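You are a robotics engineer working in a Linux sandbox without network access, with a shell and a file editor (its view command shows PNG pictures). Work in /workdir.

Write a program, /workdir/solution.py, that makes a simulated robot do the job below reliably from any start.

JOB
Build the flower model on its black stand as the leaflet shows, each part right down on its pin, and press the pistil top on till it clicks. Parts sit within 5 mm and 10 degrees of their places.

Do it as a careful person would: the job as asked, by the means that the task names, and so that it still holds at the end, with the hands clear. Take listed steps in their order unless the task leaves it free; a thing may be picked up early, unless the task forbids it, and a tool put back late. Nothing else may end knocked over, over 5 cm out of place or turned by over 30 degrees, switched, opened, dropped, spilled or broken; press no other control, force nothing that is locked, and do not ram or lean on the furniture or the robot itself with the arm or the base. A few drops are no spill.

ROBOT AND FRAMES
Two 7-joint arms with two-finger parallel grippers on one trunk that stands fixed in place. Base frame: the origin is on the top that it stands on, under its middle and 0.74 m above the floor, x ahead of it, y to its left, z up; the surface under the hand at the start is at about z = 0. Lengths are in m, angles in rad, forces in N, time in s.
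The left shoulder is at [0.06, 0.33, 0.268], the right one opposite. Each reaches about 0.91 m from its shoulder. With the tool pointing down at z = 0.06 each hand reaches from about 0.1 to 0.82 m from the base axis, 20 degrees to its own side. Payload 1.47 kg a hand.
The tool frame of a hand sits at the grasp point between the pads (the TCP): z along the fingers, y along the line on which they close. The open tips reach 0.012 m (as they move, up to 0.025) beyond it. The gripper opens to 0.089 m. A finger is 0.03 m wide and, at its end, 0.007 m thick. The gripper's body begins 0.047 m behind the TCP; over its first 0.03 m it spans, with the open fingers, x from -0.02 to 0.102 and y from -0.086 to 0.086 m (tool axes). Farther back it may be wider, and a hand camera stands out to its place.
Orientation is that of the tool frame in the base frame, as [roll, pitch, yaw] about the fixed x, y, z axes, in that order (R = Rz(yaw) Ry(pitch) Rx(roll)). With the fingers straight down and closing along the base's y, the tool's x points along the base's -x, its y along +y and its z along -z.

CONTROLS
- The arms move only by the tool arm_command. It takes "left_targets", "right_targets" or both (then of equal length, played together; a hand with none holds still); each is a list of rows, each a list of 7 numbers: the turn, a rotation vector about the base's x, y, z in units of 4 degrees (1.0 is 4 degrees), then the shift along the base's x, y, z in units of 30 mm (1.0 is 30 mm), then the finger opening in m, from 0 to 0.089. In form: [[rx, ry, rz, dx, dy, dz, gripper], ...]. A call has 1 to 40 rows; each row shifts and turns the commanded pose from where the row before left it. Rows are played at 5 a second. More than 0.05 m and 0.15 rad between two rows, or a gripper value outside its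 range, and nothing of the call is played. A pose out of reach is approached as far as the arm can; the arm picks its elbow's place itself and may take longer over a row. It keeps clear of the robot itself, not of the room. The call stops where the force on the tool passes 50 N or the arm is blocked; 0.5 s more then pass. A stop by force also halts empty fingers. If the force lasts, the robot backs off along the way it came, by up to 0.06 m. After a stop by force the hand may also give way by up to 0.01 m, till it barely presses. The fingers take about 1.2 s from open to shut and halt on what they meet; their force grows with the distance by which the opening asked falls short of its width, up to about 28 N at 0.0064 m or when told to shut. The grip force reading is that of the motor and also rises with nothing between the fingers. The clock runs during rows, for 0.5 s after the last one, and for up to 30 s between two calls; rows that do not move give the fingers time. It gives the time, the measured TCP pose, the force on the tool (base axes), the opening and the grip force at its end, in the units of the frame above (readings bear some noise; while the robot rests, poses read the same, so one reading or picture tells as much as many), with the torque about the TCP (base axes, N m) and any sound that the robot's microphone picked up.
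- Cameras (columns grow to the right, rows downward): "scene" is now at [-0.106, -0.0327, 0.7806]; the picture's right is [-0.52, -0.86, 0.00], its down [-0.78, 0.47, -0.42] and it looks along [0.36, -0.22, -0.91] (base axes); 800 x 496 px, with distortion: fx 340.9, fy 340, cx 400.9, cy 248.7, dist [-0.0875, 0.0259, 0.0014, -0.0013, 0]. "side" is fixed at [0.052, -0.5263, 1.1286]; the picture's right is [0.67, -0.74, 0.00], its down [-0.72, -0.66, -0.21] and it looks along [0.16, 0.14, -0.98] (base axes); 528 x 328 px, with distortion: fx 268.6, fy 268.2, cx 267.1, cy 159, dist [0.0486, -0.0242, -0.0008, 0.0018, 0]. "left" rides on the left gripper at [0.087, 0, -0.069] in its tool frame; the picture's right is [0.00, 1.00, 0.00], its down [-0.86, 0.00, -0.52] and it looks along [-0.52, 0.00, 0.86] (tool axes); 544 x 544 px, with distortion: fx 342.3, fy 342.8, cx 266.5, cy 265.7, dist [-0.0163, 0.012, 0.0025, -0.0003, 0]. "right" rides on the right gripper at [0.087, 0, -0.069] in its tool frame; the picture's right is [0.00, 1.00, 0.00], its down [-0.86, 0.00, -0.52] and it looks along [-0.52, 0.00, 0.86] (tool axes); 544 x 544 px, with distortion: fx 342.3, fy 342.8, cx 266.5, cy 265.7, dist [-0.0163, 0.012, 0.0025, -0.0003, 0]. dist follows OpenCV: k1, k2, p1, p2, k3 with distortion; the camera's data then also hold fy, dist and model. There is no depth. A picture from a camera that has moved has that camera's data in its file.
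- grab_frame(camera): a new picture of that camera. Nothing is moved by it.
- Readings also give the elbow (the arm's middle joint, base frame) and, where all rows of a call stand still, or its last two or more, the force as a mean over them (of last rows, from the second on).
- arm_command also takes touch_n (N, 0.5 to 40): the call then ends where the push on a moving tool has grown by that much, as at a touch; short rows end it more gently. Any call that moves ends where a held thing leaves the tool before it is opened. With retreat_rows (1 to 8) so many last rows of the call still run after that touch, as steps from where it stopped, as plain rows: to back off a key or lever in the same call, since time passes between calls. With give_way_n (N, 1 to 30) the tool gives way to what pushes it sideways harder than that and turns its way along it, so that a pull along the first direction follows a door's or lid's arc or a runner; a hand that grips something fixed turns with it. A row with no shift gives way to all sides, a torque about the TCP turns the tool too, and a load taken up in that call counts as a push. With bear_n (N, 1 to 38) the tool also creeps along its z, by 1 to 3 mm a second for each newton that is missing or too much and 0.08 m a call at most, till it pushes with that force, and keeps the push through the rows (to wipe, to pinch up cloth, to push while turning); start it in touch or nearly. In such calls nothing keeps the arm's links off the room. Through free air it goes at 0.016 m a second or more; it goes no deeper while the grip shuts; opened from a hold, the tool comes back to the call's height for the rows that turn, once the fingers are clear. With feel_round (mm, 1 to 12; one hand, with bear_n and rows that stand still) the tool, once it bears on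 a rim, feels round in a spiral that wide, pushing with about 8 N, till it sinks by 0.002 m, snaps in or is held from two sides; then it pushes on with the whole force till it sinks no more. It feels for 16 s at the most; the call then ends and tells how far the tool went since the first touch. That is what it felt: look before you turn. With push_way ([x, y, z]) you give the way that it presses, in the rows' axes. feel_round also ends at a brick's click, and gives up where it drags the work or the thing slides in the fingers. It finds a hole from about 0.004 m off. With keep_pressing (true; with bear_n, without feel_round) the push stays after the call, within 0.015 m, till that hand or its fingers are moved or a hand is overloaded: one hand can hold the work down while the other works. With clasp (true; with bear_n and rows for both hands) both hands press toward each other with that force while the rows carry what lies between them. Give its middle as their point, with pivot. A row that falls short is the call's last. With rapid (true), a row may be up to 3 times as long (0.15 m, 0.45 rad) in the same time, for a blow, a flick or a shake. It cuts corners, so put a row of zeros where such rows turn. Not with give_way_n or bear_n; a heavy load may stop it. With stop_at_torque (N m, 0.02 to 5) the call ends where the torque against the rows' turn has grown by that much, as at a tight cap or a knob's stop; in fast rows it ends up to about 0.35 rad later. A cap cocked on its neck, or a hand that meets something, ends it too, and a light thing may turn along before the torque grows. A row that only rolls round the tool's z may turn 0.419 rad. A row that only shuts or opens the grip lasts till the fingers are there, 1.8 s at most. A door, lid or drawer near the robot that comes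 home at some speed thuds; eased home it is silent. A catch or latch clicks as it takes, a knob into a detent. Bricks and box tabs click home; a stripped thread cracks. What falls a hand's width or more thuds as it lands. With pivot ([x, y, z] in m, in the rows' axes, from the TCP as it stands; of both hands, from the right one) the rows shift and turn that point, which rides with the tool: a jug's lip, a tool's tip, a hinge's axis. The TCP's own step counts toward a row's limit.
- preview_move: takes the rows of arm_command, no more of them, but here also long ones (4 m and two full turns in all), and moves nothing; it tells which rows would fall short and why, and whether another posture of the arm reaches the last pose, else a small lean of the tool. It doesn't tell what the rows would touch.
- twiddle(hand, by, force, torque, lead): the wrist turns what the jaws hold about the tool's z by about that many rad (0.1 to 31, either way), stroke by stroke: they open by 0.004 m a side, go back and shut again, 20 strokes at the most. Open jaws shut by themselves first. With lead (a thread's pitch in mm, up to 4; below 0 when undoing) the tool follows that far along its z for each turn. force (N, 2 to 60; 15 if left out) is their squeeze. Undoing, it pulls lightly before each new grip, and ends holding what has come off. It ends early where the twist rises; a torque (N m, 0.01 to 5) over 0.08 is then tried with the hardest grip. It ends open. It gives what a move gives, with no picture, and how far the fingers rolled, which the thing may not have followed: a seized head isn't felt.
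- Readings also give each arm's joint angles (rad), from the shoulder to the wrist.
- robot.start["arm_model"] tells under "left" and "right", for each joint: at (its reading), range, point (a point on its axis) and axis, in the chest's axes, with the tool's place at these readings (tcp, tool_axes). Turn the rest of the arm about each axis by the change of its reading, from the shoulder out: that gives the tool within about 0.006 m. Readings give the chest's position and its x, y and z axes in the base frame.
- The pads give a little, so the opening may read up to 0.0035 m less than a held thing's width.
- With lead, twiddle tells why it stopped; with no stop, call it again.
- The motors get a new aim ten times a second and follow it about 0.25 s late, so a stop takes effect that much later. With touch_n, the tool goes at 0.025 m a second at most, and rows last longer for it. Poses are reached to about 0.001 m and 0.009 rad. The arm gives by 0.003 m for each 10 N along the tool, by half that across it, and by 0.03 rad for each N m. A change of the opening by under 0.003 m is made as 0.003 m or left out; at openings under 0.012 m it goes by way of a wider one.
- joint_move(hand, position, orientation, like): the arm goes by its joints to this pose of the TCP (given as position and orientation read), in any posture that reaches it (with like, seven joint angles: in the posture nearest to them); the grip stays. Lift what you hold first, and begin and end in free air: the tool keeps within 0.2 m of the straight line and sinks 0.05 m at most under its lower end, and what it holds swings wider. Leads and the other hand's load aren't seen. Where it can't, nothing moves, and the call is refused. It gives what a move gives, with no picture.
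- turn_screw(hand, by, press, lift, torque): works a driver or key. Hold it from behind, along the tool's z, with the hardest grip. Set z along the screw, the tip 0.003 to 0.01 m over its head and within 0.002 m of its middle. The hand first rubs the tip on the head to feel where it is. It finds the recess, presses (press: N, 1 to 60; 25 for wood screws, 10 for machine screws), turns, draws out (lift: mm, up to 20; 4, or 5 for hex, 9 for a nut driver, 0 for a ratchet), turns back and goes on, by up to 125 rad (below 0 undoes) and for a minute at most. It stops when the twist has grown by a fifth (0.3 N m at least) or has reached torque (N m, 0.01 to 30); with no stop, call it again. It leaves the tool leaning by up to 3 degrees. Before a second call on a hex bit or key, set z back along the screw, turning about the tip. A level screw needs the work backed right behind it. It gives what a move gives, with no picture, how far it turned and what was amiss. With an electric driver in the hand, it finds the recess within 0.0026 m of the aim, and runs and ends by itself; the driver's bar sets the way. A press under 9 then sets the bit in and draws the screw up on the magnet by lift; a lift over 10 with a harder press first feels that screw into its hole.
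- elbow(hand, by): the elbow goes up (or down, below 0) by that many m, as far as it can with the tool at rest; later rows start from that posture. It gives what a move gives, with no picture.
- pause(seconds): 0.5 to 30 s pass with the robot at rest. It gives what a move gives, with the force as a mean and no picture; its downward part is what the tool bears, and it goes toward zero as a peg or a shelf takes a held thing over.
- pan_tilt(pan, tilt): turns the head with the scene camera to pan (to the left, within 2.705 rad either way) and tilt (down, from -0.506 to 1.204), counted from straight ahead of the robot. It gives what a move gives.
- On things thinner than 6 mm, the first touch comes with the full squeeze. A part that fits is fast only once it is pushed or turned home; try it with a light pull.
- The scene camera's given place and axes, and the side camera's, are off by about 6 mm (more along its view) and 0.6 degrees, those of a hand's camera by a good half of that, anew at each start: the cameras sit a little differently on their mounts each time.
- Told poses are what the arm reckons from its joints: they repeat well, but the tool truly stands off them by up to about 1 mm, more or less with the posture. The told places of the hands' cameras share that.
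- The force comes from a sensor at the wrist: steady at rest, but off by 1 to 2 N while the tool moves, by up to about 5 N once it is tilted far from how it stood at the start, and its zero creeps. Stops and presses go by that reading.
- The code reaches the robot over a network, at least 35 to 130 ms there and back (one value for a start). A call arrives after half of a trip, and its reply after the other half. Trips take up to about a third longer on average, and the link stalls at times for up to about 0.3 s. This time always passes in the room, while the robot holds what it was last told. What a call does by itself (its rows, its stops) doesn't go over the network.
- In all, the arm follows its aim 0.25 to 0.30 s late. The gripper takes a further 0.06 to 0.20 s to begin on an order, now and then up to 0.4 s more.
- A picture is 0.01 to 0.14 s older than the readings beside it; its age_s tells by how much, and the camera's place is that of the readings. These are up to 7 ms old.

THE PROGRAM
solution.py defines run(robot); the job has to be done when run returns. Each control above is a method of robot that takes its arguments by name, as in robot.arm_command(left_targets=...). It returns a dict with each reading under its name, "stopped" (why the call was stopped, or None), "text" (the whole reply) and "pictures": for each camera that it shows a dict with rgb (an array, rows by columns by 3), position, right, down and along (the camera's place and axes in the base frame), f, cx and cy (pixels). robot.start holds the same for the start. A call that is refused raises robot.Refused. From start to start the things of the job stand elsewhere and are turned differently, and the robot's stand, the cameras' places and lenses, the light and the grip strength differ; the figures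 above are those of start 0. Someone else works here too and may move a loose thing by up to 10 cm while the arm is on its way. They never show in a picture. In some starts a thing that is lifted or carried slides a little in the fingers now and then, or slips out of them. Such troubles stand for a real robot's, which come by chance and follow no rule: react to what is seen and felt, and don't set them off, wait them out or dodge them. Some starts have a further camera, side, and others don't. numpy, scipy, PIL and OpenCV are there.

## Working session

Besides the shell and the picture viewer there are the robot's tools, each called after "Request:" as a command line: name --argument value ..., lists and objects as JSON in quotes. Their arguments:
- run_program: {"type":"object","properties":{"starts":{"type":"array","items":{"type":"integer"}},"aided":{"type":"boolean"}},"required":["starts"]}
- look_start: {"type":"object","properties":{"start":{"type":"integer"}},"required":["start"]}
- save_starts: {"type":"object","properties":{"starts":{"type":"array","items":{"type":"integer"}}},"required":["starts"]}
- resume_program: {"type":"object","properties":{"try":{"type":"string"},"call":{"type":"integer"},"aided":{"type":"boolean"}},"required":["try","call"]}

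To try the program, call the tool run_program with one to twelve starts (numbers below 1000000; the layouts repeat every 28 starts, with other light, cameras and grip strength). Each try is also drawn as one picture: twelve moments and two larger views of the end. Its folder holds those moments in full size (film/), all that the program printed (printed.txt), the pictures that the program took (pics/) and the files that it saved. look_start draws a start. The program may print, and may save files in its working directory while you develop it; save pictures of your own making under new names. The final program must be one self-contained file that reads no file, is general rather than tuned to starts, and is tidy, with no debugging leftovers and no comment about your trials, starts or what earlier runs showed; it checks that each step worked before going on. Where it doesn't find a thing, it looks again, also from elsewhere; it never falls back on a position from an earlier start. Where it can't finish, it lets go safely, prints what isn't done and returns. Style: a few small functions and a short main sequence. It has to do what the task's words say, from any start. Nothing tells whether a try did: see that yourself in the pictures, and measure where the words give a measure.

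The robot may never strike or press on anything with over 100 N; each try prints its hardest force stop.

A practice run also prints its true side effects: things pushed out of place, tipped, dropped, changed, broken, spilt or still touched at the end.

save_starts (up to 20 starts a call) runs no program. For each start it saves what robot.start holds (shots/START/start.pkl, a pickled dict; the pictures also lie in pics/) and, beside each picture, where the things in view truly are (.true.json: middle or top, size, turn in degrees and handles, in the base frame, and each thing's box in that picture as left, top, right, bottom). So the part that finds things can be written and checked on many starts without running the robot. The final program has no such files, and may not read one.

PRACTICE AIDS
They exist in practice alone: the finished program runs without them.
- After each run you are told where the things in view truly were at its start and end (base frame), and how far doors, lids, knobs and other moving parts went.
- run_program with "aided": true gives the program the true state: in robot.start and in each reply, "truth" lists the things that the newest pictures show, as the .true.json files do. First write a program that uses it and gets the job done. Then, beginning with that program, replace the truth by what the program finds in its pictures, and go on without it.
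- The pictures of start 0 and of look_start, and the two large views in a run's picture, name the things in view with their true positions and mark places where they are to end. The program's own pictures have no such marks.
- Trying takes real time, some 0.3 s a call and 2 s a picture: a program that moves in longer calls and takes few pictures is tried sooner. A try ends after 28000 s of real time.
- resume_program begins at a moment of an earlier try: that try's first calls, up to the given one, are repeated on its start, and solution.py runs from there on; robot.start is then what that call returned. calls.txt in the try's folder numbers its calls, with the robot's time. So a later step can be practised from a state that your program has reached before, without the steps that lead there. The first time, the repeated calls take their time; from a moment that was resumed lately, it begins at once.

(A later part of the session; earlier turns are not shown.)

View /workdir/my/m0.png

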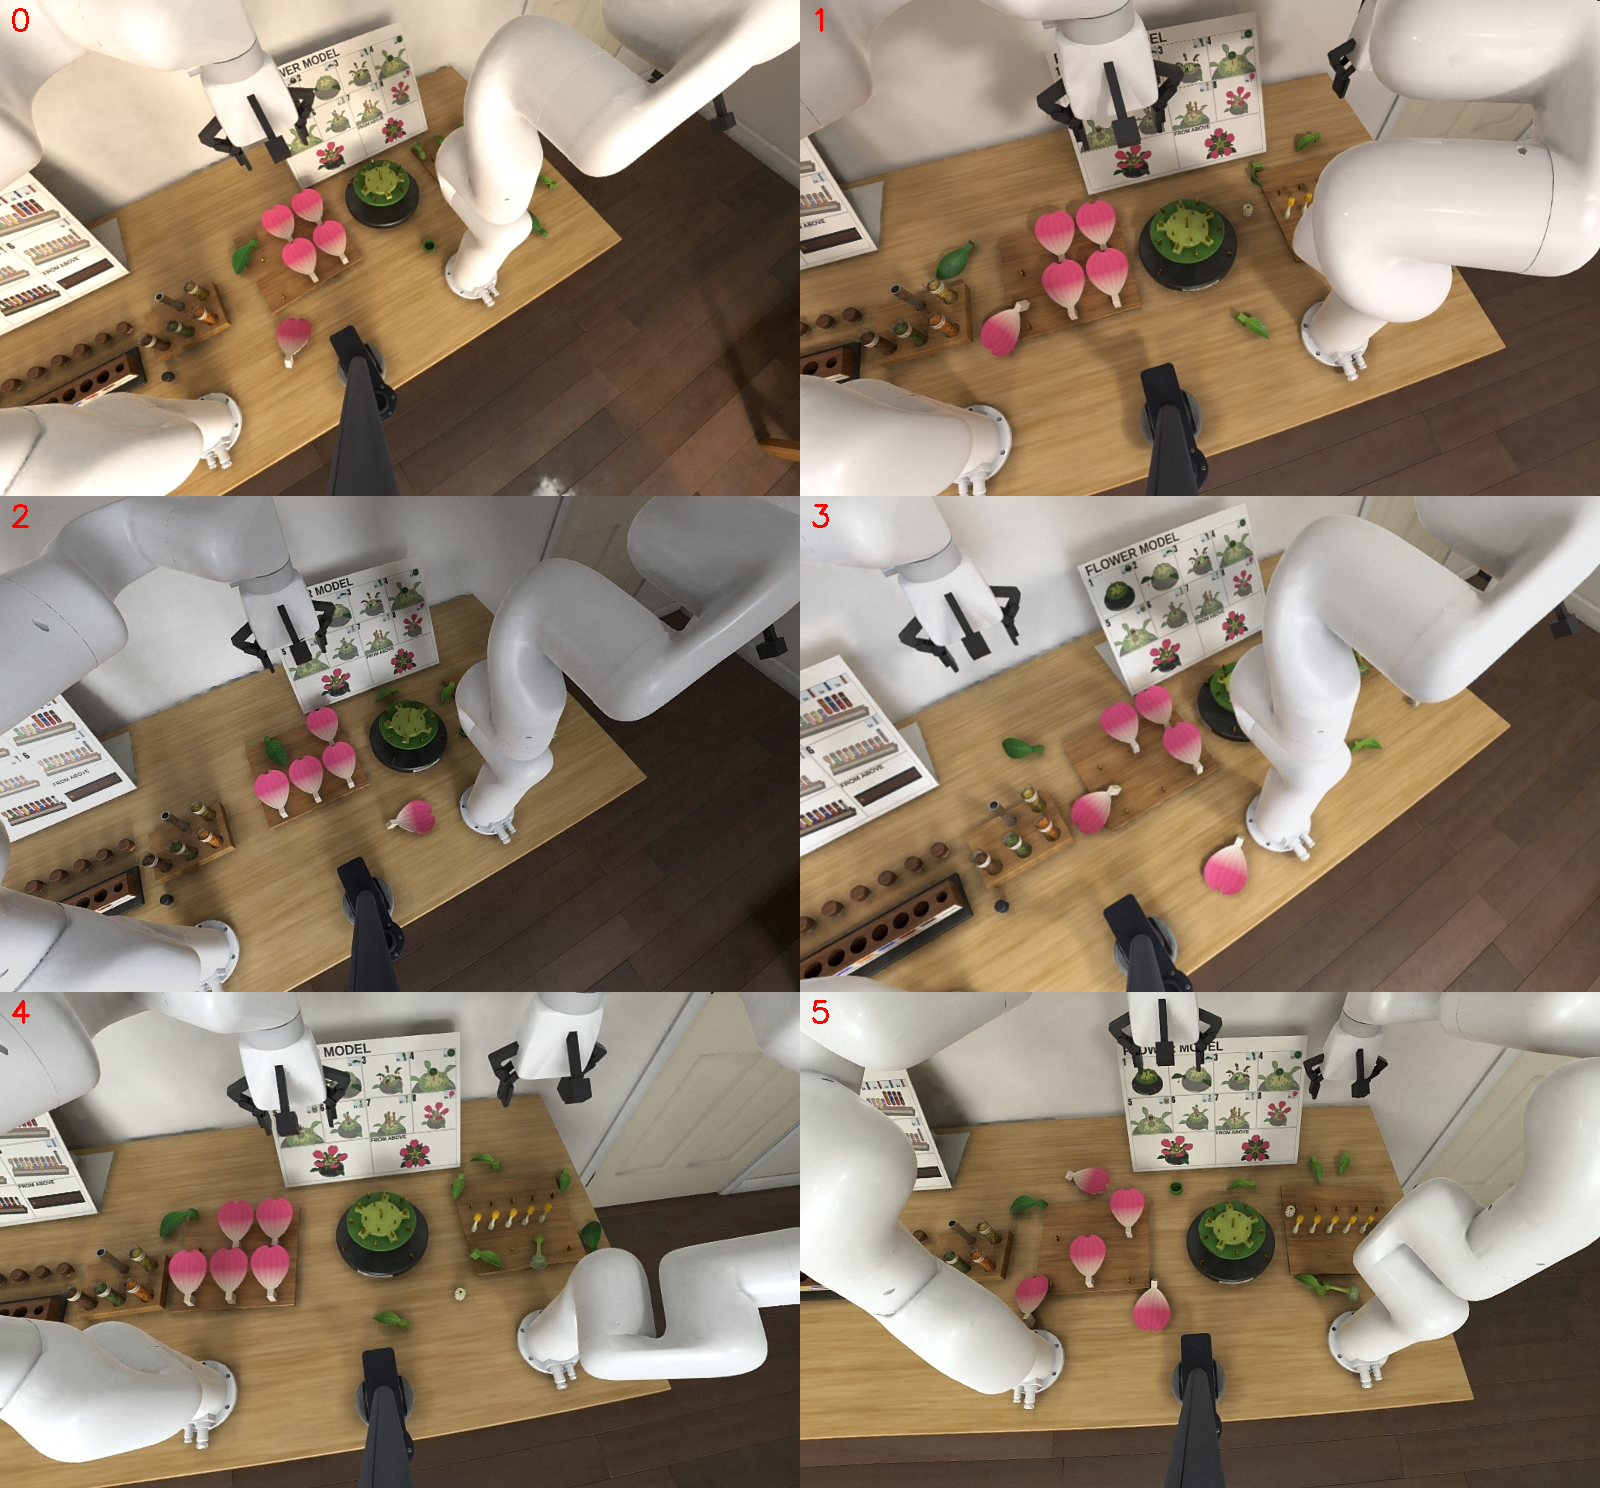

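View /workdir/my/m1.png

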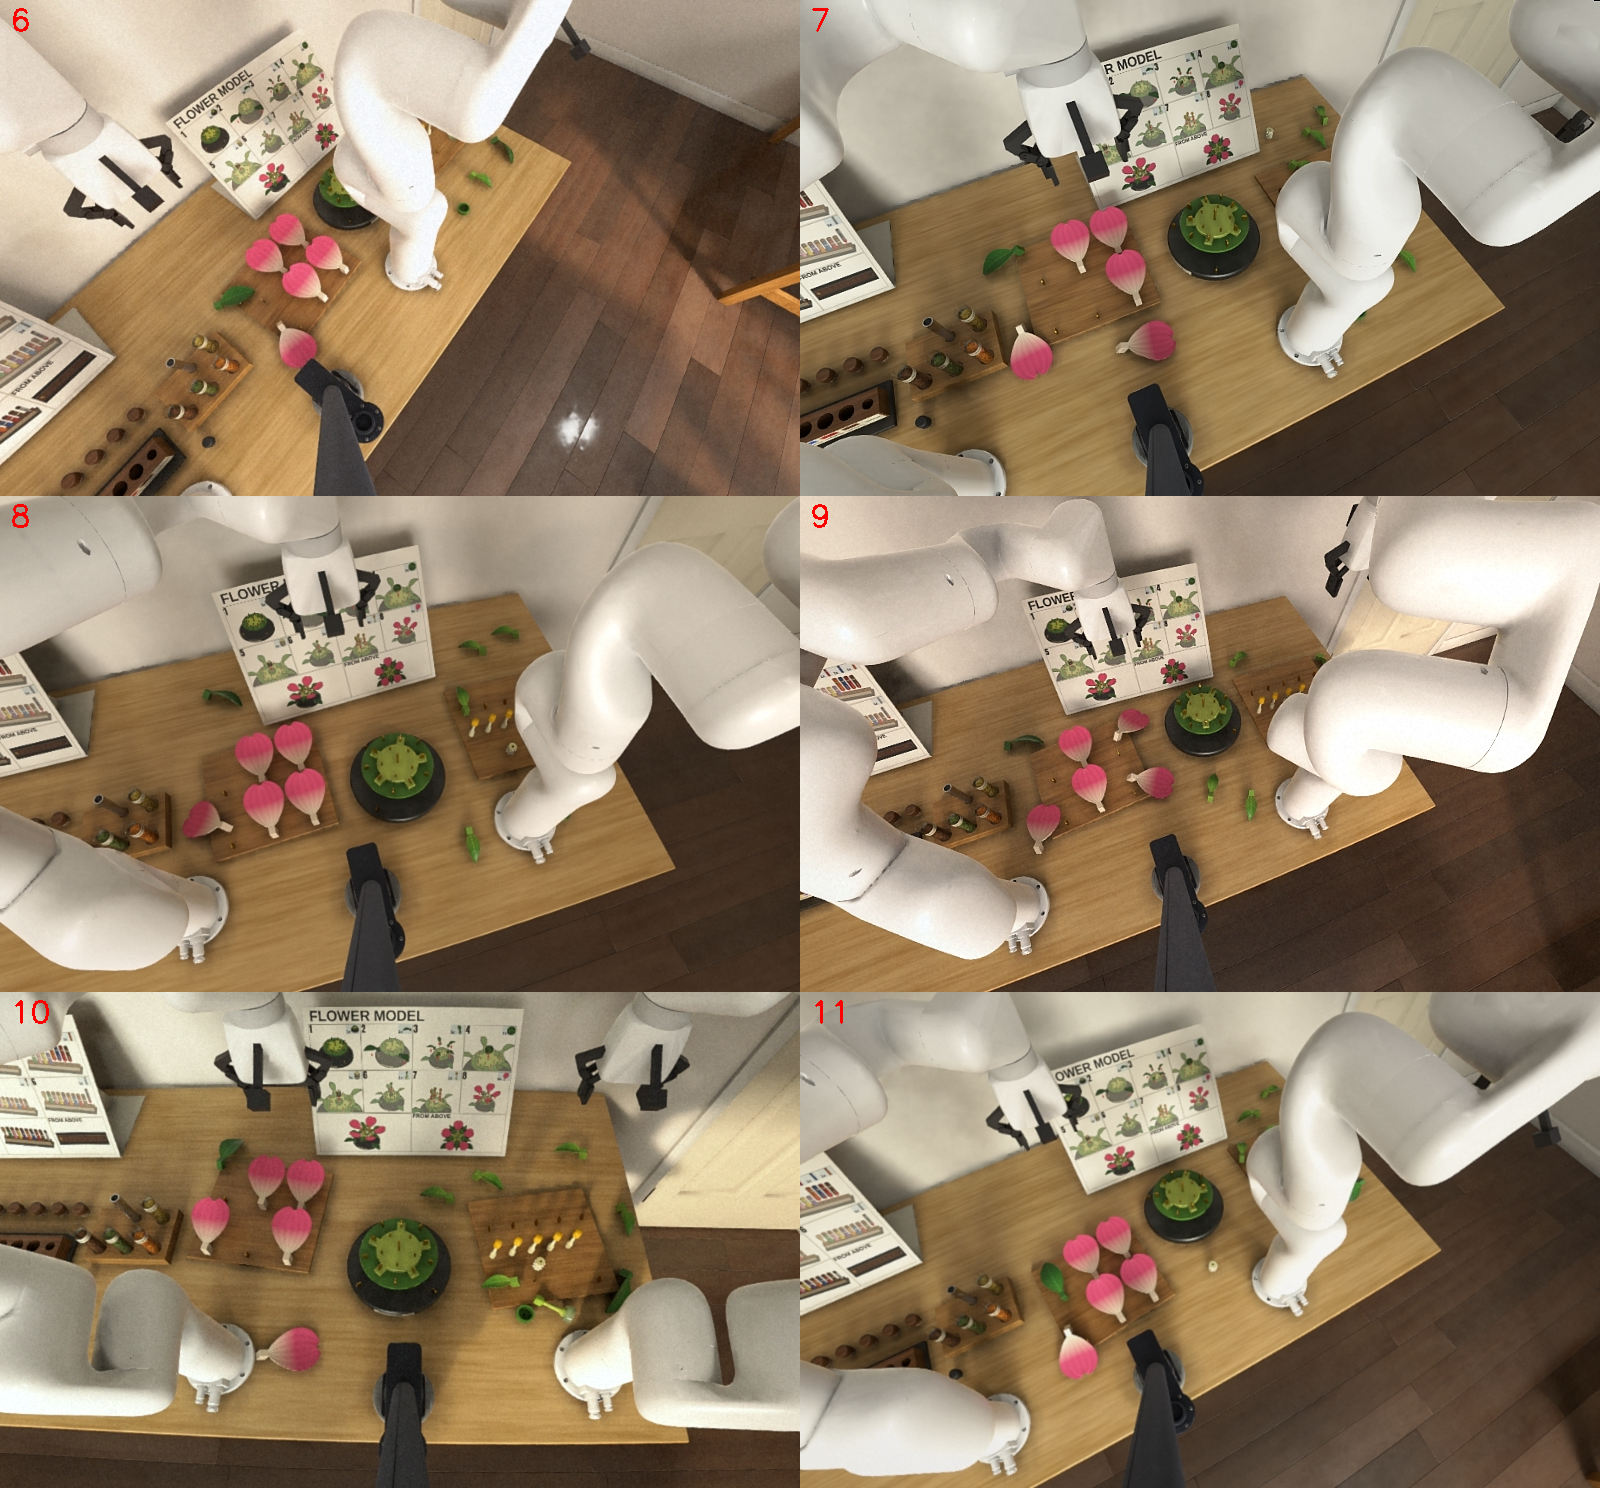

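```bash
cd /workdir; mkdir -p dev; cat > dev/xlib.py <<'EOF'
import numpy as np, cv2, json, pickle, time
from scipy.spatial.transform import Rotation as Rot

def rpy(o): return Rot.from_euler('xyz', o).as_matrix()
def down(yaw=0., tilt=0.):
    """tool down; the camera looks towards heading yaw; tilt>0 leans the fingers forward"""
    return Rot.from_euler('z', yaw).as_matrix() @ Rot.from_euler('y', -tilt).as_matrix() @ np.diag([-1., 1, -1])
CAMP = np.array([0.087, 0, -0.069])
class X:
    def __init__(s, robot):
        s.r = robot; s.last = robot.start; s.n = 0
        s.grip = {h: 0.0887 for h in ('left', 'right')}
    def pose(s, h):
        return np.array(s.last[h + '_position']), rpy(s.last[h + '_orientation'])
    def move(s, h, p, R=None, g=None, step=0.04, **kw):
        p0, R0 = s.pose(h)
        if R is None: R = R0
        if g is not None: s.grip[h] = g
        rv = Rot.from_matrix(R @ R0.T).as_rotvec(); d = np.array(p) - p0
        n = int(max(1, np.ceil(np.linalg.norm(d) / step), np.ceil(np.linalg.norm(rv) / 0.14)))
        row = list(rv / n / np.radians(4)) + list(d / n / 0.03) + [s.grip[h]]
        s.last = s.r.arm_command(**{h + '_targets': [row] * n}, **kw)
        p1, R1 = s.pose(h)
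        print('move', h, np.round(p, 4), 'err', np.round(p1 - p, 4), round(np.degrees(Rot.from_matrix(R @ R1.T).magnitude()), 2), s.last['stopped'], s.last[h + '_joint angles'])
        return s.last
    def jmove(s, h, p, R, **kw):
        s.last = s.r.joint_move(hand=h, position=list(map(float, p)), orientation=list(Rot.from_matrix(R).as_euler('xyz')), **kw)
        return s.last
    def shot(s, cam, name):
        r = s.r.grab_frame(camera=cam)
        pic = r['pictures'][cam]
        d = {k: v for k, v in s.last.items() if k != 'pictures'}
        d.update({k: v for k, v in r.items() if k != 'pictures'})
        d['pic'] = dict(pic)
        pickle.dump(d, open(f'{name}.pkl', 'wb'))
        cv2.imwrite(f'{name}.png', pic['rgb'][:, :, ::-1])
        return r
    def lookat(s, h, target, dist, yaw, tilt, **kw):
        R = down(yaw, tilt)
        al = R @ np.array([-0.5176, 0, 0.8556])
        p = np.array(target) - al * dist - R @ CAMP
        return s.move(h, p, R, **kw)
EOF
cat dev/xlib.py > solution.py; cat >> solution.py <<'EOF'

def run(robot):
    x = X(robot)
    print(robot.start.get('truth'))
    t = time.time()
    r = x.move('left', [0.30, 0.3, 0.36], down(0))
    print(time.time() - t, r['text'], list(r.keys()), list(r['pictures'].keys()))
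    t = time.time()
    x.move('right', [0.36, -0.25, 0.33], down(0))
    x.lookat('right', [0.56, -0.15, 0.14], 0.33, 0, 0.25)
    r = x.shot('right', 'leaflet_a')
    print(time.time() - t, r['text'], list(r.keys()))
    x.lookat('right', [0.58, -0.08, 0.19], 0.2, 0, 0.25)
    x.shot('right', 'leaflet_b')
    x.lookat('right', [0.58, -0.22, 0.19], 0.2, 0, 0.25)
    x.shot('right', 'leaflet_c')
    x.lookat('right', [0.318, -0.122, 0.1], 0.22, 0, -0.4)
    x.shot('right', 'stand_a')
    x.lookat('right', [0.318, -0.122, 0.1], 0.2, 0, 0.0)
    r = x.shot('right', 'stand_b')
    print(r.get('truth'))
    x.move('right', [0.36, -0.4, 0.3], down(0))
    x.lookat('right', [0.33, -0.42, 0.0], 0.3, 0, -0.4)
    r = x.shot('right', 'board_a')
    print(r.get('truth'))
EOF
```

```text
(no output)
```

Request:
run_program --starts '[1]' --aided true

```text
start 1: the program ran to its end; ended at 16 s after 15 calls; force stops 0; side effects: none; picture: runs/003_start1/film.png
truly, at the start (base frame, m): flower model stand middle [0.318, -0.122, 0.058], turned -91.0 degrees; model leaf middle [0.425, 0.344, 0.009], turned 118.0 degrees; model leaf middle [0.147, -0.601, 0.009], turned 1.0 degrees; narrow sepal middle [0.114, -0.188, 0.01], turned -142.0 degrees; model petal middle [0.25, 0.248, 0.011], turned 128.0 degrees; stamen middle [0.323, -0.341, 0.042], turned -90.0 degrees; narrow sepal middle [0.253, -0.619, 0.01], turned -152.0 degrees; model petal middle [0.278, 0.125, 0.036], turned 0.0 degrees; stamen middle [0.323, -0.38, 0.042], turned -90.0 degrees; narrow sepal middle [0.441, -0.324, 0.011], turned 180.0 degrees; model petal middle [0.278, 0.042, 0.036], turned 0.0 degrees; stamen middle [0.323, -0.419, 0.042], turned -90.0 degrees; narrow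 sepal middle [0.146, -0.461, 0.01], turned 173.0 degrees; model petal middle [0.393, 0.125, 0.036], turned 0.0 degrees; stamen middle [0.323, -0.458, 0.042], turned -90.0 degrees; narrow sepal middle [0.499, -0.471, 0.01], turned 109.0 degrees
truly, at the end (base frame, m): flower model stand middle [0.318, -0.122, 0.058], turned -91.0 degrees; model leaf middle [0.425, 0.344, 0.009], turned 118.0 degrees; model leaf middle [0.147, -0.601, 0.009], turned 1.0 degrees; narrow sepal middle [0.114, -0.188, 0.01], turned -142.0 degrees; model petal middle [0.25, 0.248, 0.011], turned 128.0 degrees; stamen middle [0.323, -0.341, 0.042], turned -90.0 degrees; narrow sepal middle [0.253, -0.619, 0.01], turned -152.0 degrees; model petal middle [0.278, 0.125, 0.036], turned 0.0 degrees; stamen middle [0.323, -0.38, 0.042], turned -90.0 degrees; narrow sepal middle [0.441, -0.324, 0.011], turned 180.0 degrees; model petal middle [0.278, 0.042, 0.036], turned 0.0 degrees; stamen middle [0.323, -0.419, 0.042], turned -90.0 degrees; narrow sepal middle [0.146, -0.461, 0.01], turned 173.0 degrees; model petal middle [0.393, 0.125, 0.036], turned 0.0 degrees; stamen middle [0.323, -0.458, 0.042], turned -90.0 degrees; narrow sepal middle [0.499, -0.471, 0.01], turned 109.0 degrees
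0008 -0.001  -0.0001] 0.3 None [-1.215, -0.826, 0.679, 2.332, 0.478, 1.522, 2.4]
move right [ 0.3402 -0.42    0.1995] err [ 0.001   0.0001 -0.0007] 0.44 None [-1.424, -0.527, 1.065, 2.337, 0.258, 1.457, 2.552]
[{'name': 'flower model stand', 'centre': [0.318, -0.122, 0.058], 'size': [0.2, 0.2, 0.116], 'yaw': -91.0, 'tilt': 0, 'foot_top_z': [0.0, 0.116]}, {'name': 'model leaf', 'centre': [0.425, 0.344, 0.009], 'size': [0.096, 0.047, 0.04], 'yaw': 118.0, 'tilt': 49, 'foot_top_z': [-0.033, 0.051]}, {'name': 'model leaf', 'centre': [0.147, -0.601, 0.009], 'size': [0.096, 0.047, 0.04], 'yaw': 1.0, 'tilt': 49, 'foot_top_z': [-0.033, 0.051]}, {'name': 'narrow sepal', 'centre': [0.114, -0.188, 0.01], 'size': [0.072, 0.025, 0.034], 'yaw': -142.0, 'tilt': 17, 'foot_top_z': [-0.016, 0.037]}, {'name': 'model petal', 'centre': [0.25, 0.248, 0.011], 'size': [0.1, 0.078, 0.055], 'yaw': 128.0, 'tilt': 38, 'foot_top_z': [-0.042, 0.063]}, {'name': 'stamen', 'centre': [0.323, -0.341, 0.042], 'size': [0.014, 0.014, 0.064], 'yaw': -90.0, 'tilt': 0, 'foot_top_z': [0.01, 0.074]}, {'name': 'narrow sepal', 'centre': [0.253, -0.619, 0.01], 'size': [0.072, 0.025, 0.034], 'yaw': -152.0, 'tilt': 17, 'foot_top_z': [-0.016, 0.037]}, {'name': 'model petal', 'centre': [0.278, 0.125, 0.036], 'size': [0.1, 0.078, 0.055], 'yaw': 0.0, 'tilt': 2, 'foot_top_z': [0.007, 0.066]}, {'name': 'stamen', 'centre': [0.323, -0.38, 0.042], 'size': [0.014, 0.014, 0.064], 'yaw': -90.0, 'tilt': 0, 'foot_top_z': [0.01, 0.074]}, {'name': 'narrow sepal', 'centre': [0.441, -0.324, 0.011], 'size': [0.072, 0.025, 0.034], 'yaw': 180.0, 'tilt': 82, 'foot_top_z': [-0.006, 0.028]}, {'name': 'model petal', 'centre': [0.278, 0.042, 0.036], 'size': [0.1, 0.078, 0.055], 'yaw': 0.0, 'tilt': 2, 'foot_top_z': [0.007, 0.066]}, {'name': 'stamen',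 'centre': [0.323, -0.419, 0.042], 'size': [0.014, 0.014, 0.064], 'yaw': -90.0, 'tilt': 0, 'foot_top_z': [0.01, 0.074]}, {'name': 'narrow sepal', 'centre': [0.146, -0.461, 0.01], 'size': [0.072, 0.025, 0.034], 'yaw': 173.0, 'tilt': 17, 'foot_top_z': [-0.016, 0.037]}, {'name': 'model petal', 'centre': [0.393, 0.125, 0.036], 'size': [0.1, 0.078, 0.055], 'yaw': 0.0, 'tilt': 2, 'foot_top_z': [0.007, 0.066]}, {'name': 'stamen', 'centre': [0.323, -0.458, 0.042], 'size': [0.014, 0.014, 0.064], 'yaw': -90.0, 'tilt': 0, 'foot_top_z': [0.01, 0.074]}, {'name': 'narrow sepal', 'centre': [0.499, -0.471, 0.01], 'size': [0.072, 0.025, 0.034], 'yaw': 109.0, 'tilt': 17, 'foot_top_z': [-0.016, 0.037]}]
```

```bash
cd /workdir; ls -R runs/003_start1 | head -80; cut -c1-900 runs/003_start1/printed.txt | head -70; cat runs/003_start1/calls.txt | cut -c1-250
```

```text
runs/003_start1:
board_a.pkl
board_a.png
calls.txt
film
film.png
leaflet_a.pkl
leaflet_a.png
leaflet_b.pkl
leaflet_b.png
leaflet_c.pkl
leaflet_c.png
pics
printed.txt
solution.py
stand_a.pkl
stand_a.png
stand_b.pkl
stand_b.png

runs/003_start1/film:
00_0s.png
01_0s.png
02_6s.png
03_6s.png
04_6s.png
05_6s.png
06_11s.png
07_11s.png
08_11s.png
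09_11s.png
10_16s.png
11_16s.png

runs/003_start1/pics:
000_left.json
000_left.png
000_right.json
000_right.png
000_scene.json
000_scene.png
000_side.json
000_side.png
005_right.json
005_right.png
007_right.json
007_right.png
009_right.json
009_right.png
012_right.json
012_right.png
014_right.json
014_right.png
017_right.json
017_right.png
[{'name': 'flower model stand', 'centre': [0.318, -0.122, 0.058], 'size': [0.2, 0.2, 0.116], 'yaw': -91.0, 'tilt': 0, 'foot_top_z': [0.0, 0.116]}, {'name': 'model leaf', 'centre': [0.425, 0.344, 0.009], 'size': [0.096, 0.047, 0.04], 'yaw': 118.0, 'tilt': 49, 'foot_top_z': [-0.033, 0.051]}, {'name': 'model leaf', 'centre': [0.147, -0.601, 0.009], 'size': [0.096, 0.047, 0.04], 'yaw': 1.0, 'tilt': 49, 'foot_top_z': [-0.033, 0.051]}, {'name': 'narrow sepal', 'centre': [0.114, -0.188, 0.01], 'size': [0.072, 0.025, 0.034], 'yaw': -142.0, 'tilt': 17, 'foot_top_z': [-0.016, 0.037]}, {'name': 'model petal', 'centre': [0.25, 0.248, 0.011], 'size': [0.1, 0.078, 0.055], 'yaw': 128.0, 'tilt': 38, 'foot_top_z': [-0.042, 0.063]}, {'name': 'stamen', 'centre': [0.323, -0.341, 0.042], 'size': [0.014, 0.014, 0.064], 'yaw': -90.0, 'tilt': 0, 'foot_top_z': [0.01, 0.074]}, {'name': 'narrow sepal', 'centre': [
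move left [0.3  0.3  0.36] err [-0.0001  0.0008  0.0006] 0.1 None [0.442, -0.815, -0.185, 2.306, -0.133, 1.641, -2.838]
2.1762380599975586 clock: 2.6
left_position: [0.2999, 0.3008, 0.3606]
left_orientation: [-3.14, 0.0, -3.141]
left_ft_force: [-0.2, -0.3, -0.1]
left_wrist_torque: [0.05, -0.03, 0.0]
left_opening: 0.0888
left_grip_force: 0.0
left_joint angles: [0.442, -0.815, -0.185, 2.306, -0.133, 1.641, -2.838]
left_elbow: [-0.0971, 0.415, 0.507]
right_position: [0.3733, -0.4524, 0.2978]
right_orientation: [-3.138, -0.002, -3.135]
right_ft_force: [0.1, 0.0, -0.1]
right_wrist_torque: [0.0, 0.01, 0.0]
right_opening: 0.0888
right_grip_force: 0.1
right_joint angles: [-1.033, -0.578, 0.517, 2.29, 0.274, 1.372, 2.491]
right_elbow: [0.0198, -0.212, 0.5392]
left joints allow a turn about the tool's z of: [1.92, -6.283]
chest position: [-0.0, 0.0, 0.2679]
chest axes: [[1.0, 0.0001, 0.0], [-0.0001, 1.0, 0.0], [0.0, 0.0, 1.0]]
head pan, tilt: [-0.302, 1.07] ['stopped', 'text', 'clock', 'left_position', 'left_orientation', 'left_ft_force', 'left_wrist_torque', 'left_opening', 'left_grip_force', 'left_joint angles', 'left_elbow', 'right_position', 'right_orientation', 'right_ft_force', 'right_wrist_torque', 'right_opening', 'right_grip_force', 'right_joint angles', 'right_elbow', "left joints allow a turn about the tool's z of", 'chest position', 'chest axes', 'head pan, tilt', 'truth', 'pictures'] []
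move right [ 0.36 -0.25  0.33] err [-0.0001  0.0002 -0.0002] 0.62 None [-0.815, -0.85, 0.693, 2.234, 0.494, 1.618, 2.847]
move right [ 0.426 -0.15   0.326] err [-0.0003 -0.0001  0.0005] 0.54 None [-0.894, -0.96, 0.925, 2.173, 0.763, 1.414, 2.972]
4.163999557495117 taken ['stopped', 'text', 'taken', 'truth', 'pictures']
move right [ 0.5387 -0.08    0.2849] err [ 0.0009 -0.0008 -0.0005] 0.38 None [-1.332, -0.899, 1.368, 1.838, 0.902, 1.307, 3.047]
move right [ 0.5387 -0.22    0.2849] err [-0.0007  0.0006  0.0001] 0.18 None [-1.353, -0.82, 1.225, 2.044, 0.853, 1.244, 2.768]
move right [ 0.3397 -0.122   0.2203] err [-0.0002 -0.0003  0.0002] 0.52 None [-1.164, -0.949, 1.257, 2.089, 0.805, 1.887, 2.943]
move right [ 0.3015 -0.122   0.2021] err [0.0005 0.0001 0.0001] 0.41 None [-0.724, -1.293, 1.021, 2.485, 0.974, 1.663, 2.965]
[{'name': 'flower model stand', 'centre': [0.318, -0.122, 0.058], 'size': [0.2, 0.2, 0.116], 'yaw': -91.0, 'tilt': 0, 'foot_top_z': [0.0, 0.116]}, {'name': 'model leaf', 'centre': [0.425, 0.344, 0.009], 'size': [0.096, 0.047, 0.04], 'yaw': 118.0, 'tilt': 49, 'foot_top_z': [-0.033, 0.051]}, {'name': 'model leaf', 'centre': [0.147, -0.601, 0.009], 'size': [0.096, 0.047, 0.04], 'yaw': 1.0, 'tilt': 49, 'foot_top_z': [-0.033, 0.051]}, {'name': 'narrow sepal', 'centre': [0.114, -0.188, 0.01], 'size': [0.072, 0.025, 0.034], 'yaw': -142.0, 'tilt': 17, 'foot_top_z': [-0.016, 0.037]}, {'name': 'model petal', 'centre': [0.25, 0.248, 0.011], 'size': [0.1, 0.078, 0.055], 'yaw': 128.0, 'tilt': 38, 'foot_top_z': [-0.042, 0.063]}, {'name': 'stamen', 'centre': [0.323, -0.341, 0.042], 'size': [0.014, 0.014, 0.064], 'yaw': -90.0, 'tilt': 0, 'foot_top_z': [0.01, 0.074]}, {'name': 'narrow sepal', 'centre': [
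move right [ 0.36 -0.4   0.3 ] err [-0.0008 -0.001  -0.0001] 0.3 None [-1.215, -0.826, 0.679, 2.332, 0.478, 1.522, 2.4]
move right [ 0.3402 -0.42    0.1995] err [ 0.001   0.0001 -0.0007] 0.44 None [-1.424, -0.527, 1.065, 2.337, 0.258, 1.457, 2.552]
[{'name': 'flower model stand', 'centre': [0.318, -0.122, 0.058], 'size': [0.2, 0.2, 0.116], 'yaw': -91.0, 'tilt': 0, 'foot_top_z': [0.0, 0.116]}, {'name': 'model leaf', 'centre': [0.425, 0.344, 0.009], 'size': [0.096, 0.047, 0.04], 'yaw': 118.0, 'tilt': 49, 'foot_top_z': [-0.033, 0.051]}, {'name': 'model leaf', 'centre': [0.147, -0.601, 0.009], 'size': [0.096, 0.047, 0.04], 'yaw': 1.0, 'tilt': 49, 'foot_top_z': [-0.033, 0.051]}, {'name': 'narrow sepal', 'centre': [0.114, -0.188, 0.01], 'size': [0.072, 0.025, 0.034], 'yaw': -142.0, 'tilt': 17, 'foot_top_z': [-0.016, 0.037]}, {'name': 'model petal', 'centre': [0.25, 0.248, 0.011], 'size': [0.1, 0.078, 0.055], 'yaw': 128.0, 'tilt': 38, 'foot_top_z': [-0.042, 0.063]}, {'name': 'stamen', 'centre': [0.323, -0.341, 0.042], 'size': [0.014, 0.014, 0.064], 'yaw': -90.0, 'tilt': 0, 'foot_top_z': [0.01, 0.074]}, {'name': 'narrow sepal', 'centre': [
1 2.6 s arm_command
2 4.6 s arm_command
3 5.8 s arm_command
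4 5.8 s grab_frame
5 7.5 s arm_command
6 7.5 s grab_frame
7 9.0 s arm_command
8 9.0 s grab_frame
9 10.9 s arm_command
10 10.9 s grab_frame
11 12.2 s arm_command
12 12.3 s grab_frame
13 14.5 s arm_command
14 15.7 s arm_command
15 15.8 s grab_frame
```

```bash
cd /workdir; cat > dev/mont.py <<'EOF'
import sys,cv2,numpy as np
# mont.py out cols scale [rot] files...
out,cols,sc=sys.argv[1],int(sys.argv[2]),float(sys.argv[3]); fs=sys.argv[4:]
rot=False
if fs[0]=='rot': rot=True; fs=fs[1:]
ims=[]
for f in fs:
    im=cv2.imread(f)
    if rot: im=im[::-1,::-1].copy()
    im=cv2.resize(im,None,fx=sc,fy=sc,interpolation=cv2.INTER_CUBIC if sc>1 else cv2.INTER_AREA)
    cv2.putText(im,'/'.join(f.split('/')[-1:])[:-4],(5,15),0,0.5,(255,0,0),1)
    ims.append(im)
H=max(i.shape[0] for i in ims);W=max(i.shape[1] for i in ims)
rows=(len(ims)+cols-1)//cols
m=np.zeros((rows*H,cols*W,3),np.uint8)
for k,i in enumerate(ims): m[k//cols*H:k//cols*H+i.shape[0],k%cols*W:k%cols*W+i.shape[1]]=i
cv2.imwrite(out,m)
EOF
R=runs/003_start1; python3 dev/mont.py my/a.png 3 1.2 rot $R/leaflet_?.png $R/stand_?.png $R/board_a.png
```

```text
(no output)
```

View /workdir/my/a.png

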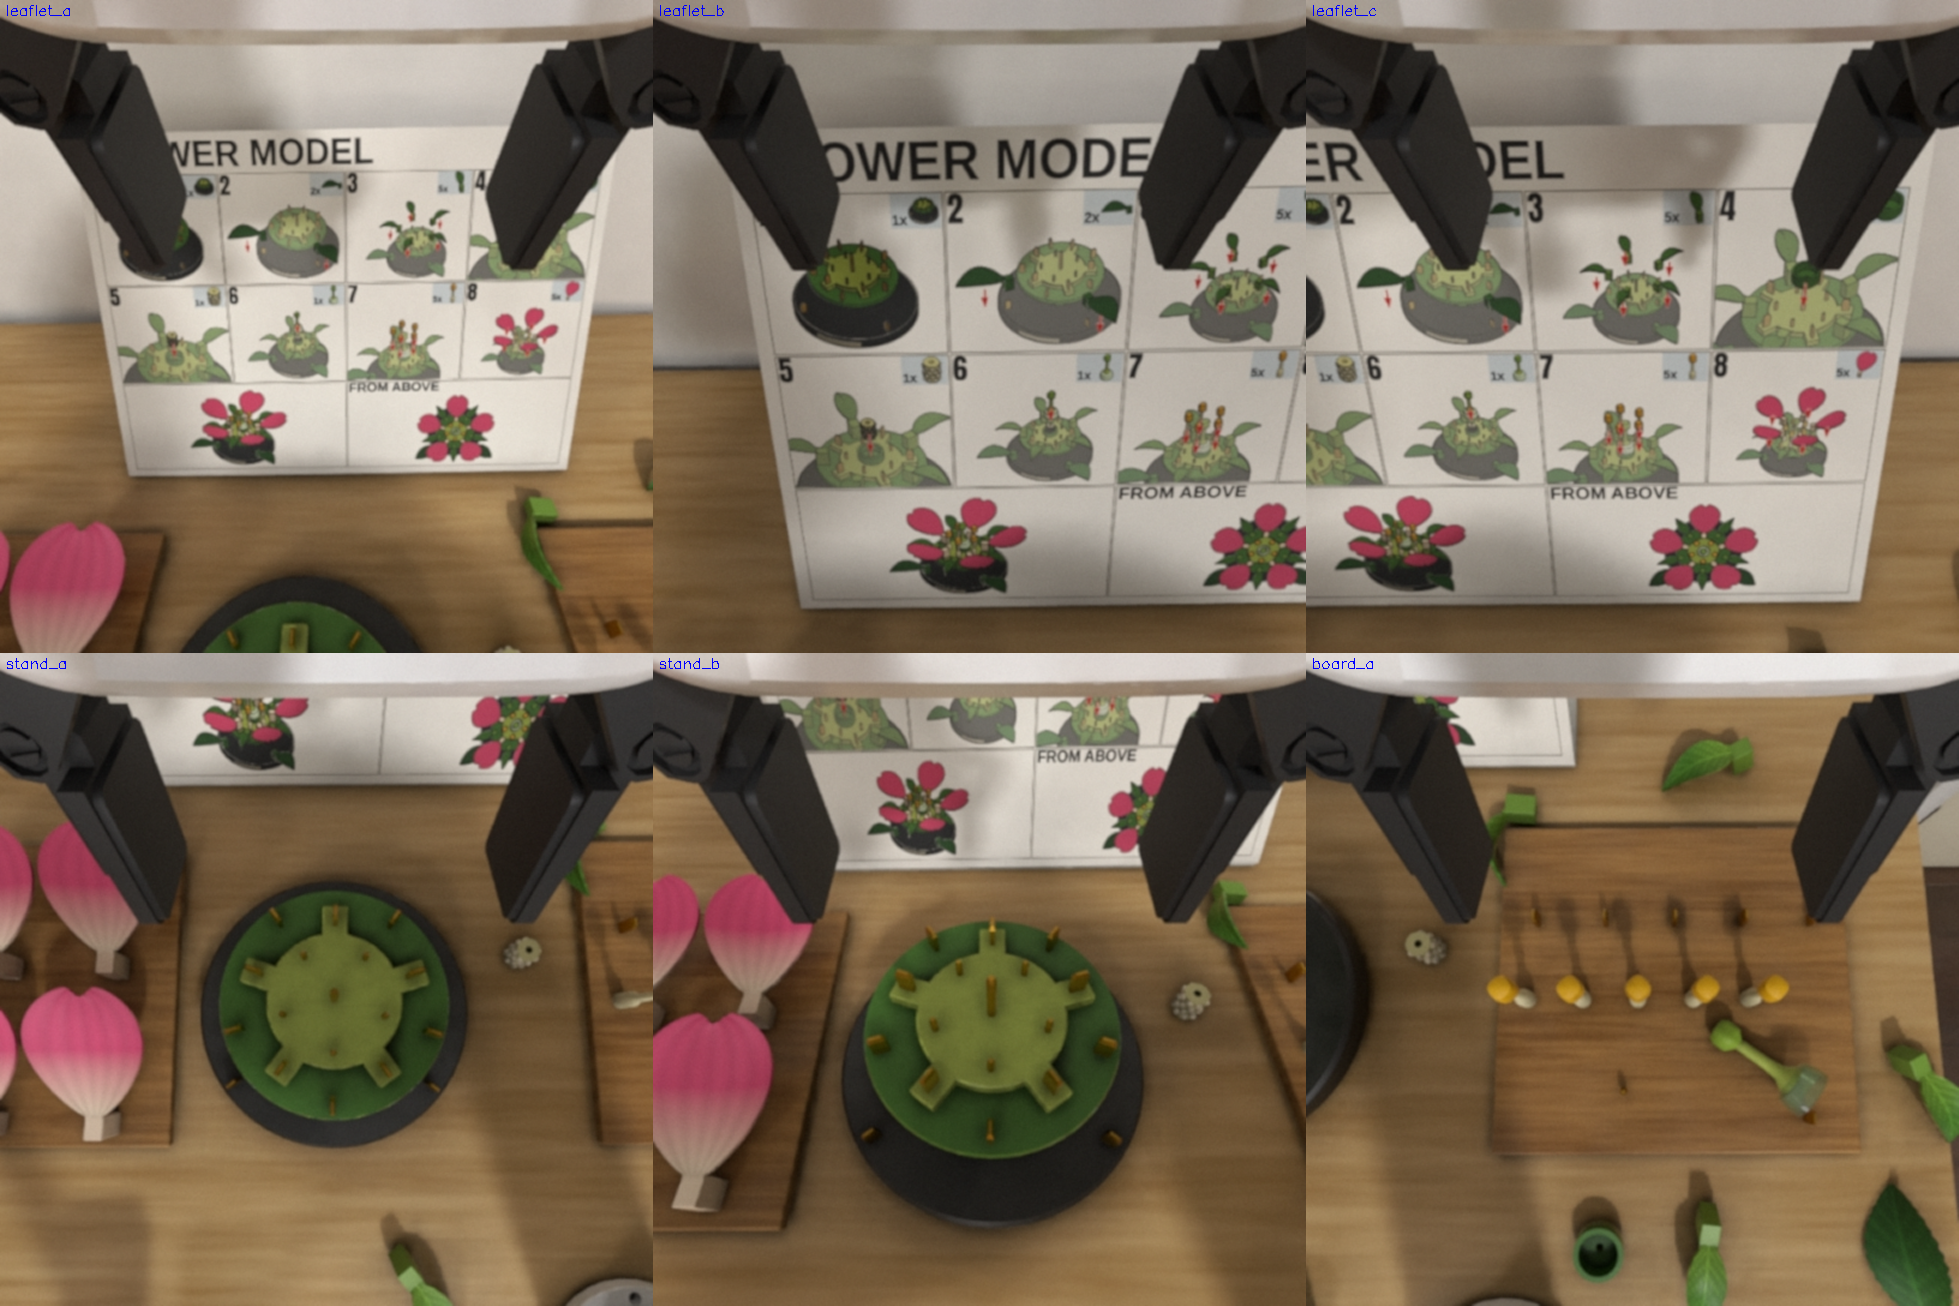

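```bash
cd /workdir; python3 -c "
import pickle,cv2,numpy as np
ims=[]
for s in range(0,14):
    d=pickle.load(open(f'shots/{s}/start.pkl','rb'))
    for c in ('left','right'):
        p=d['pictures'][c]
        im=p['rgb'][::-1,::-1,::-1].copy()
        print(s,c,p['f'],p['fy'],p['cx'],p['cy'],p['dist'],im.shape, d[c+'_position'], d[c+'_joint angles'], 'side' in d['pictures'])
    im=d['pictures']['right']['rgb'][::-1,::-1,::-1].copy()
    cv2.putText(im,str(s),(10,30),0,1,(0,0,255),2)
    ims.append(cv2.resize(im,(470,470),interpolation=cv2.INTER_AREA))
ims=ims[2:]
m=np.vstack([np.hstack(ims[i*4:i*4+4]) for i in range(3)])
cv2.imwrite(f'my/m0.png',m)
"; python3 -c "
import json,glob
for s in range(8,14):
    print('---',s)
    seen={}
    for f in glob.glob(f'shots/{s}/pics/*.true.json'):
        for t in json.load(open(f))['things']:
            seen[(t['name'],tuple(t['centre']))]=t
    for k in sorted(seen):
        t=seen[k]
        if t['name']!='stamen' or t['tilt']>2: print(' ',t['name'][-5:],t['centre'],t['yaw'],t['tilt'])
"
```

```text
0 left 342.3 342.8 266.5 265.7 [-0.0163  0.012   0.0025 -0.0003  0.    ] (544, 544, 3) [0.3171, -0.051, 0.3689] [0.833, -0.056, 0.138, 1.7, 0.009, 1.496, -2.168] True
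0 right 342.3 342.8 266.5 265.7 [-0.0163  0.012   0.0025 -0.0003  0.    ] (544, 544, 3) [0.0695, -0.7303, 0.2944] [-1.531, -0.265, -0.016, 2.124, -0.003, 1.283, 1.595] True
1 left 342.3 342.8 266.5 265.7 [-0.0163  0.012   0.0025 -0.0003  0.    ] (544, 544, 3) [0.318, -0.04, 0.3676] [0.623, -0.089, 0.319, 1.735, 0.028, 1.492, -2.203] True
1 right 342.3 342.8 266.5 265.7 [-0.0163  0.012   0.0025 -0.0003  0.    ] (544, 544, 3) [0.3733, -0.4524, 0.2979] [-1.033, -0.578, 0.517, 2.29, 0.274, 1.372, 2.491] True
2 left 342.3 342.8 266.5 265.7 [-0.0163  0.012   0.0025 -0.0003  0.    ] (544, 544, 3) [0.3855, -0.0695, 0.34] [0.784, 0.131, 0.112, 1.562, -0.016, 1.449, -2.243] True
2 right 342.3 342.8 266.5 265.7 [-0.0163  0.012   0.0025 -0.0003  0.    ] (544, 544, 3) [0.0684, -0.7304, 0.3287] [-1.531, -0.267, -0.016, 2.028, -0.003, 1.381, 1.595] True
3 left 342.3 342.8 266.5 265.7 [-0.0163  0.012   0.0025 -0.0003  0.    ] (544, 544, 3) [0.4632, -0.011, 0.3167] [0.44, 0.176, 0.293, 1.578, -0.051, 1.395, -2.402] True
3 right 342.3 342.8 266.5 265.7 [-0.0163  0.012   0.0025 -0.0003  0.    ] (544, 544, 3) [0.0683, -0.7299, 0.2968] [-1.527, -0.267, -0.021, 2.121, -0.005, 1.288, 1.597] True
4 left 342.3 342.8 266.5 265.7 [-0.0163  0.012   0.0025 -0.0003  0.    ] (544, 544, 3) [0.3849, 0.0711, 0.327] [0.696, -0.216, -0.021, 1.984, -0.005, 1.372, -2.464] True
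4 right 342.3 342.8 266.5 265.7 [-0.0163  0.012   0.0025 -0.0003  0.    ] (544, 544, 3) [0.3594, -0.2909, 0.3559] [1.283, -0.89, -0.674, 2.164, -0.511, 1.726, -2.41] True
5 left 342.3 342.8 266.5 265.7 [-0.0163  0.012   0.0025 -0.0003  0.    ] (544, 544, 3) [0.4623, 0.0185, 0.3663] [0.578, 0.119, 0.089, 1.501, -0.01, 1.52, -2.475] True
5 right 342.3 342.8 266.5 265.7 [-0.0163  0.012   0.0025 -0.0003  0.    ] (544, 544, 3) [0.5498, -0.3294, 0.2162] [-1.107, 0.182, 1.166, 1.983, -0.187, 1.093, -3.0] True
6 left 342.3 342.8 266.5 265.7 [-0.0163  0.012   0.0025 -0.0003  0.    ] (544, 544, 3) [0.3887, -0.0478, 0.3357] [0.759, 0.077, 0.101, 1.642, -0.009, 1.424, -2.281] True
6 right 342.3 342.8 266.5 265.7 [-0.0163  0.012   0.0025 -0.0003  0.    ] (544, 544, 3) [0.0685, -0.7306, 0.3146] [-1.529, -0.267, -0.017, 2.068, -0.005, 1.339, 1.595] True
7 left 342.3 342.8 266.5 265.7 [-0.0163  0.012   0.0025 -0.0003  0.    ] (544, 544, 3) [0.3164, -0.0478, 0.3686] [0.859, -0.065, 0.11, 1.71, 0.007, 1.496, -2.173] True
7 right 342.3 342.8 266.5 265.7 [-0.0163  0.012   0.0025 -0.0003  0.    ] (544, 544, 3) [0.0685, -0.7301, 0.3682] [-1.384, -0.257, -0.14, 1.902, -0.035, 1.494, 1.625] True
8 left 342.3 342.8 266.5 265.7 [-0.0163  0.012   0.0025 -0.0003  0.    ] (544, 544, 3) [0.3895, -0.0401, 0.3083] [0.759, 0.056, 0.087, 1.745, -0.005, 1.342, -2.295] True
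8 right 342.3 342.8 266.5 265.7 [-0.0163  0.012   0.0025 -0.0003  0.    ] (544, 544, 3) [0.0801, -0.7299, 0.3037] [-1.51, -0.267, -0.01, 2.1, -0.003, 1.307, 1.621] True
9 left 342.3 342.8 266.5 265.7 [-0.0163  0.012   0.0025 -0.0003  0.    ] (544, 544, 3) [0.4612, -0.0344, 0.2392] [0.641, 0.236, 0.11, 1.716, -0.028, 1.19, -2.384] True
9 right 342.3 342.8 266.5 265.7 [-0.0163  0.012   0.0025 -0.0003  0.    ] (544, 544, 3) [0.3331, -0.4913, 0.3661] [-0.934, -0.564, 0.279, 2.135, 0.147, 1.552, 2.442] True
10 left 342.3 342.8 266.5 265.7 [-0.0163  0.012   0.0025 -0.0003  0.    ] (544, 544, 3) [0.4192, 0.1964, 0.2828] [1.417, -0.545, -0.864, 2.189, -0.415, 1.346, -2.412] True
10 right 342.3 342.8 266.5 265.7 [-0.0163  0.012   0.0025 -0.0003  0.    ] (544, 544, 3) [0.4342, -0.3301, 0.2823] [1.454, -0.942, -1.0, 2.173, -0.749, 1.597, -2.454] True
11 left 342.3 342.8 266.5 265.7 [-0.0163  0.012   0.0025 -0.0003  0.    ] (544, 544, 3) [0.4628, -0.0101, 0.2701] [0.431, 0.178, 0.298, 1.71, -0.056, 1.262, -2.4] True
11 right 342.3 342.8 266.5 265.7 [-0.0163  0.012   0.0025 -0.0003  0.    ] (544, 544, 3) [0.0683, -0.7305, 0.2818] [-1.527, -0.26, -0.021, 2.157, -0.005, 1.246, 1.595] True
12 left 342.3 342.8 266.5 265.7 [-0.0163  0.012   0.0025 -0.0003  0.    ] (544, 544, 3) [0.4198, 0.1931, 0.307] [1.114, -0.407, -0.623, 2.129, -0.239, 1.354, -2.559] True
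12 right 342.3 342.8 266.5 265.7 [-0.0163  0.012   0.0025 -0.0003  0.    ] (544, 544, 3) [0.3808, -0.0918, 0.3091] [0.848, -0.274, -0.183, 2.087, -0.051, 1.326, -2.457] True
13 left 342.3 342.8 266.5 265.7 [-0.0163  0.012   0.0025 -0.0003  0.    ] (544, 544, 3) [0.4244, 0.1853, 0.2831] [0.677, -0.302, -0.264, 2.18, -0.082, 1.253, -2.691] True
13 right 342.3 342.8 266.5 265.7 [-0.0163  0.012   0.0025 -0.0003  0.    ] (544, 544, 3) [0.3764, -0.1082, 0.3183] [0.848, -0.321, -0.201, 2.101, -0.065, 1.356, -2.47] True
--- 8
  stand [0.22, -0.106, 0.058] 175.0 0
   leaf [0.162, -0.546, 0.014] 60.0 66
   leaf [0.521, 0.24, 0.009] -131.0 49
  petal [0.207, 0.163, 0.036] 3.0 2
  petal [0.212, 0.08, 0.036] 3.0 2
  petal [0.223, 0.289, 0.011] 59.0 38
  petal [0.322, 0.169, 0.036] 3.0 2
  sepal [0.04, -0.206, 0.01] 174.0 17
  sepal [0.358, -0.297, 0.027] 0.0 1
  sepal [0.37, -0.526, 0.014] 107.0 7
  sepal [0.507, -0.38, 0.01] 55.0 17
  sepal [0.533, -0.482, 0.01] 68.0 17
--- 9
  stand [0.347, -0.191, 0.058] 5.0 0
   leaf [0.24, -0.531, 0.014] 6.0 41
   leaf [0.45, 0.264, 0.009] -110.0 49
  petal [0.21, 0.251, 0.01] -21.0 26
  petal [0.233, -0.013, 0.011] -118.0 38
  petal [0.251, 0.115, 0.036] 5.0 2
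  petal [0.366, 0.126, 0.036] 5.0 2
  sepal [0.094, -0.212, 0.01] 154.0 17
  sepal [0.172, -0.148, 0.01] -31.0 17
  sepal [0.314, -0.605, 0.01] 6.0 17
  sepal [0.414, -0.583, 0.012] 135.0 86
  sepal [0.511, -0.37, 0.01] -73.0 17
--- 10
  stand [0.246, 0.013, 0.058] -94.0 0
   leaf [0.198, -0.406, 0.009] 137.0 49
   leaf [0.512, 0.395, 0.014] -16.0 25
  petal [0.076, 0.208, 0.005] -79.0 32
  petal [0.293, 0.222, 0.036] -7.0 2
  petal [0.312, 0.387, 0.036] -7.0 2
  petal [0.416, 0.291, 0.036] -7.0 2
  sepal [0.209, -0.177, 0.016] 93.0 27
  sepal [0.356, -0.454, 0.01] -173.0 17
  sepal [0.405, -0.062, 0.01] 78.0 17
  sepal [0.445, -0.175, 0.01] -118.0 17
  sepal [0.53, -0.366, 0.01] 76.0 17
--- 11
  stand [0.337, -0.226, 0.058] 89.0 0
   leaf [0.179, -0.635, 0.009] 90.0 49
   leaf [0.291, 0.122, 0.029] 6.0 2
  petal [0.129, 0.136, 0.011] 177.0 38
  petal [0.188, 0.027, 0.036] 6.0 2
  petal [0.197, -0.055, 0.036] 6.0 2
  petal [0.303, 0.04, 0.036] 6.0 2
  sepal [0.35, -0.711, 0.01] -4.0 17
  sepal [0.42, -0.445, 0.02] -31.0 17
  sepal [0.435, -0.556, 0.02] 94.0 17
  sepal [0.525, -0.534, 0.01] 86.0 17
  sepal [0.583, -0.658, 0.01] -95.0 17
--- 12
  stand [0.318, 0.051, 0.058] -178.0 0
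   leaf [0.241, -0.328, 0.009] 110.0 49
   leaf [0.367, 0.478, 0.029] -5.0 2
  petal [0.184, 0.274, 0.011] -169.0 38
  petal [0.246, 0.406, 0.036] -5.0 2
  petal [0.254, 0.489, 0.036] -5.0 2
  petal [0.361, 0.395, 0.036] -5.0 2
  sepal [0.093, -0.027, 0.01] -141.0 17
  sepal [0.271, -0.228, 0.02] 29.0 17
  sepal [0.377, -0.32, 0.014] 88.0 7
  sepal [0.418, -0.164, 0.027] 1.0 1
  sepal [0.42, -0.248, 0.02] -82.0 17
--- 13
  stand [0.315, 0.04, 0.058] -90.0 0
   leaf [0.182, -0.258, 0.014] 166.0 25
   leaf [0.409, 0.448, 0.014] 143.0 25
  petal [0.248, 0.261, 0.036] -10.0 2
  petal [0.262, 0.343, 0.036] -10.0 2
  petal [0.276, 0.424, 0.036] -10.0 2
  petal [0.375, 0.323, 0.036] -10.0 2
  sepal [0.139, 0.058, 0.01] -170.0 17
  sepal [0.36, -0.292, 0.019] -26.0 19
  sepal [0.421, -0.218, 0.016] 0.0 27
  sepal [0.454, 0.009, 0.01] -97.0 17
  sepal [0.473, -0.319, 0.01] 25.0 17
```

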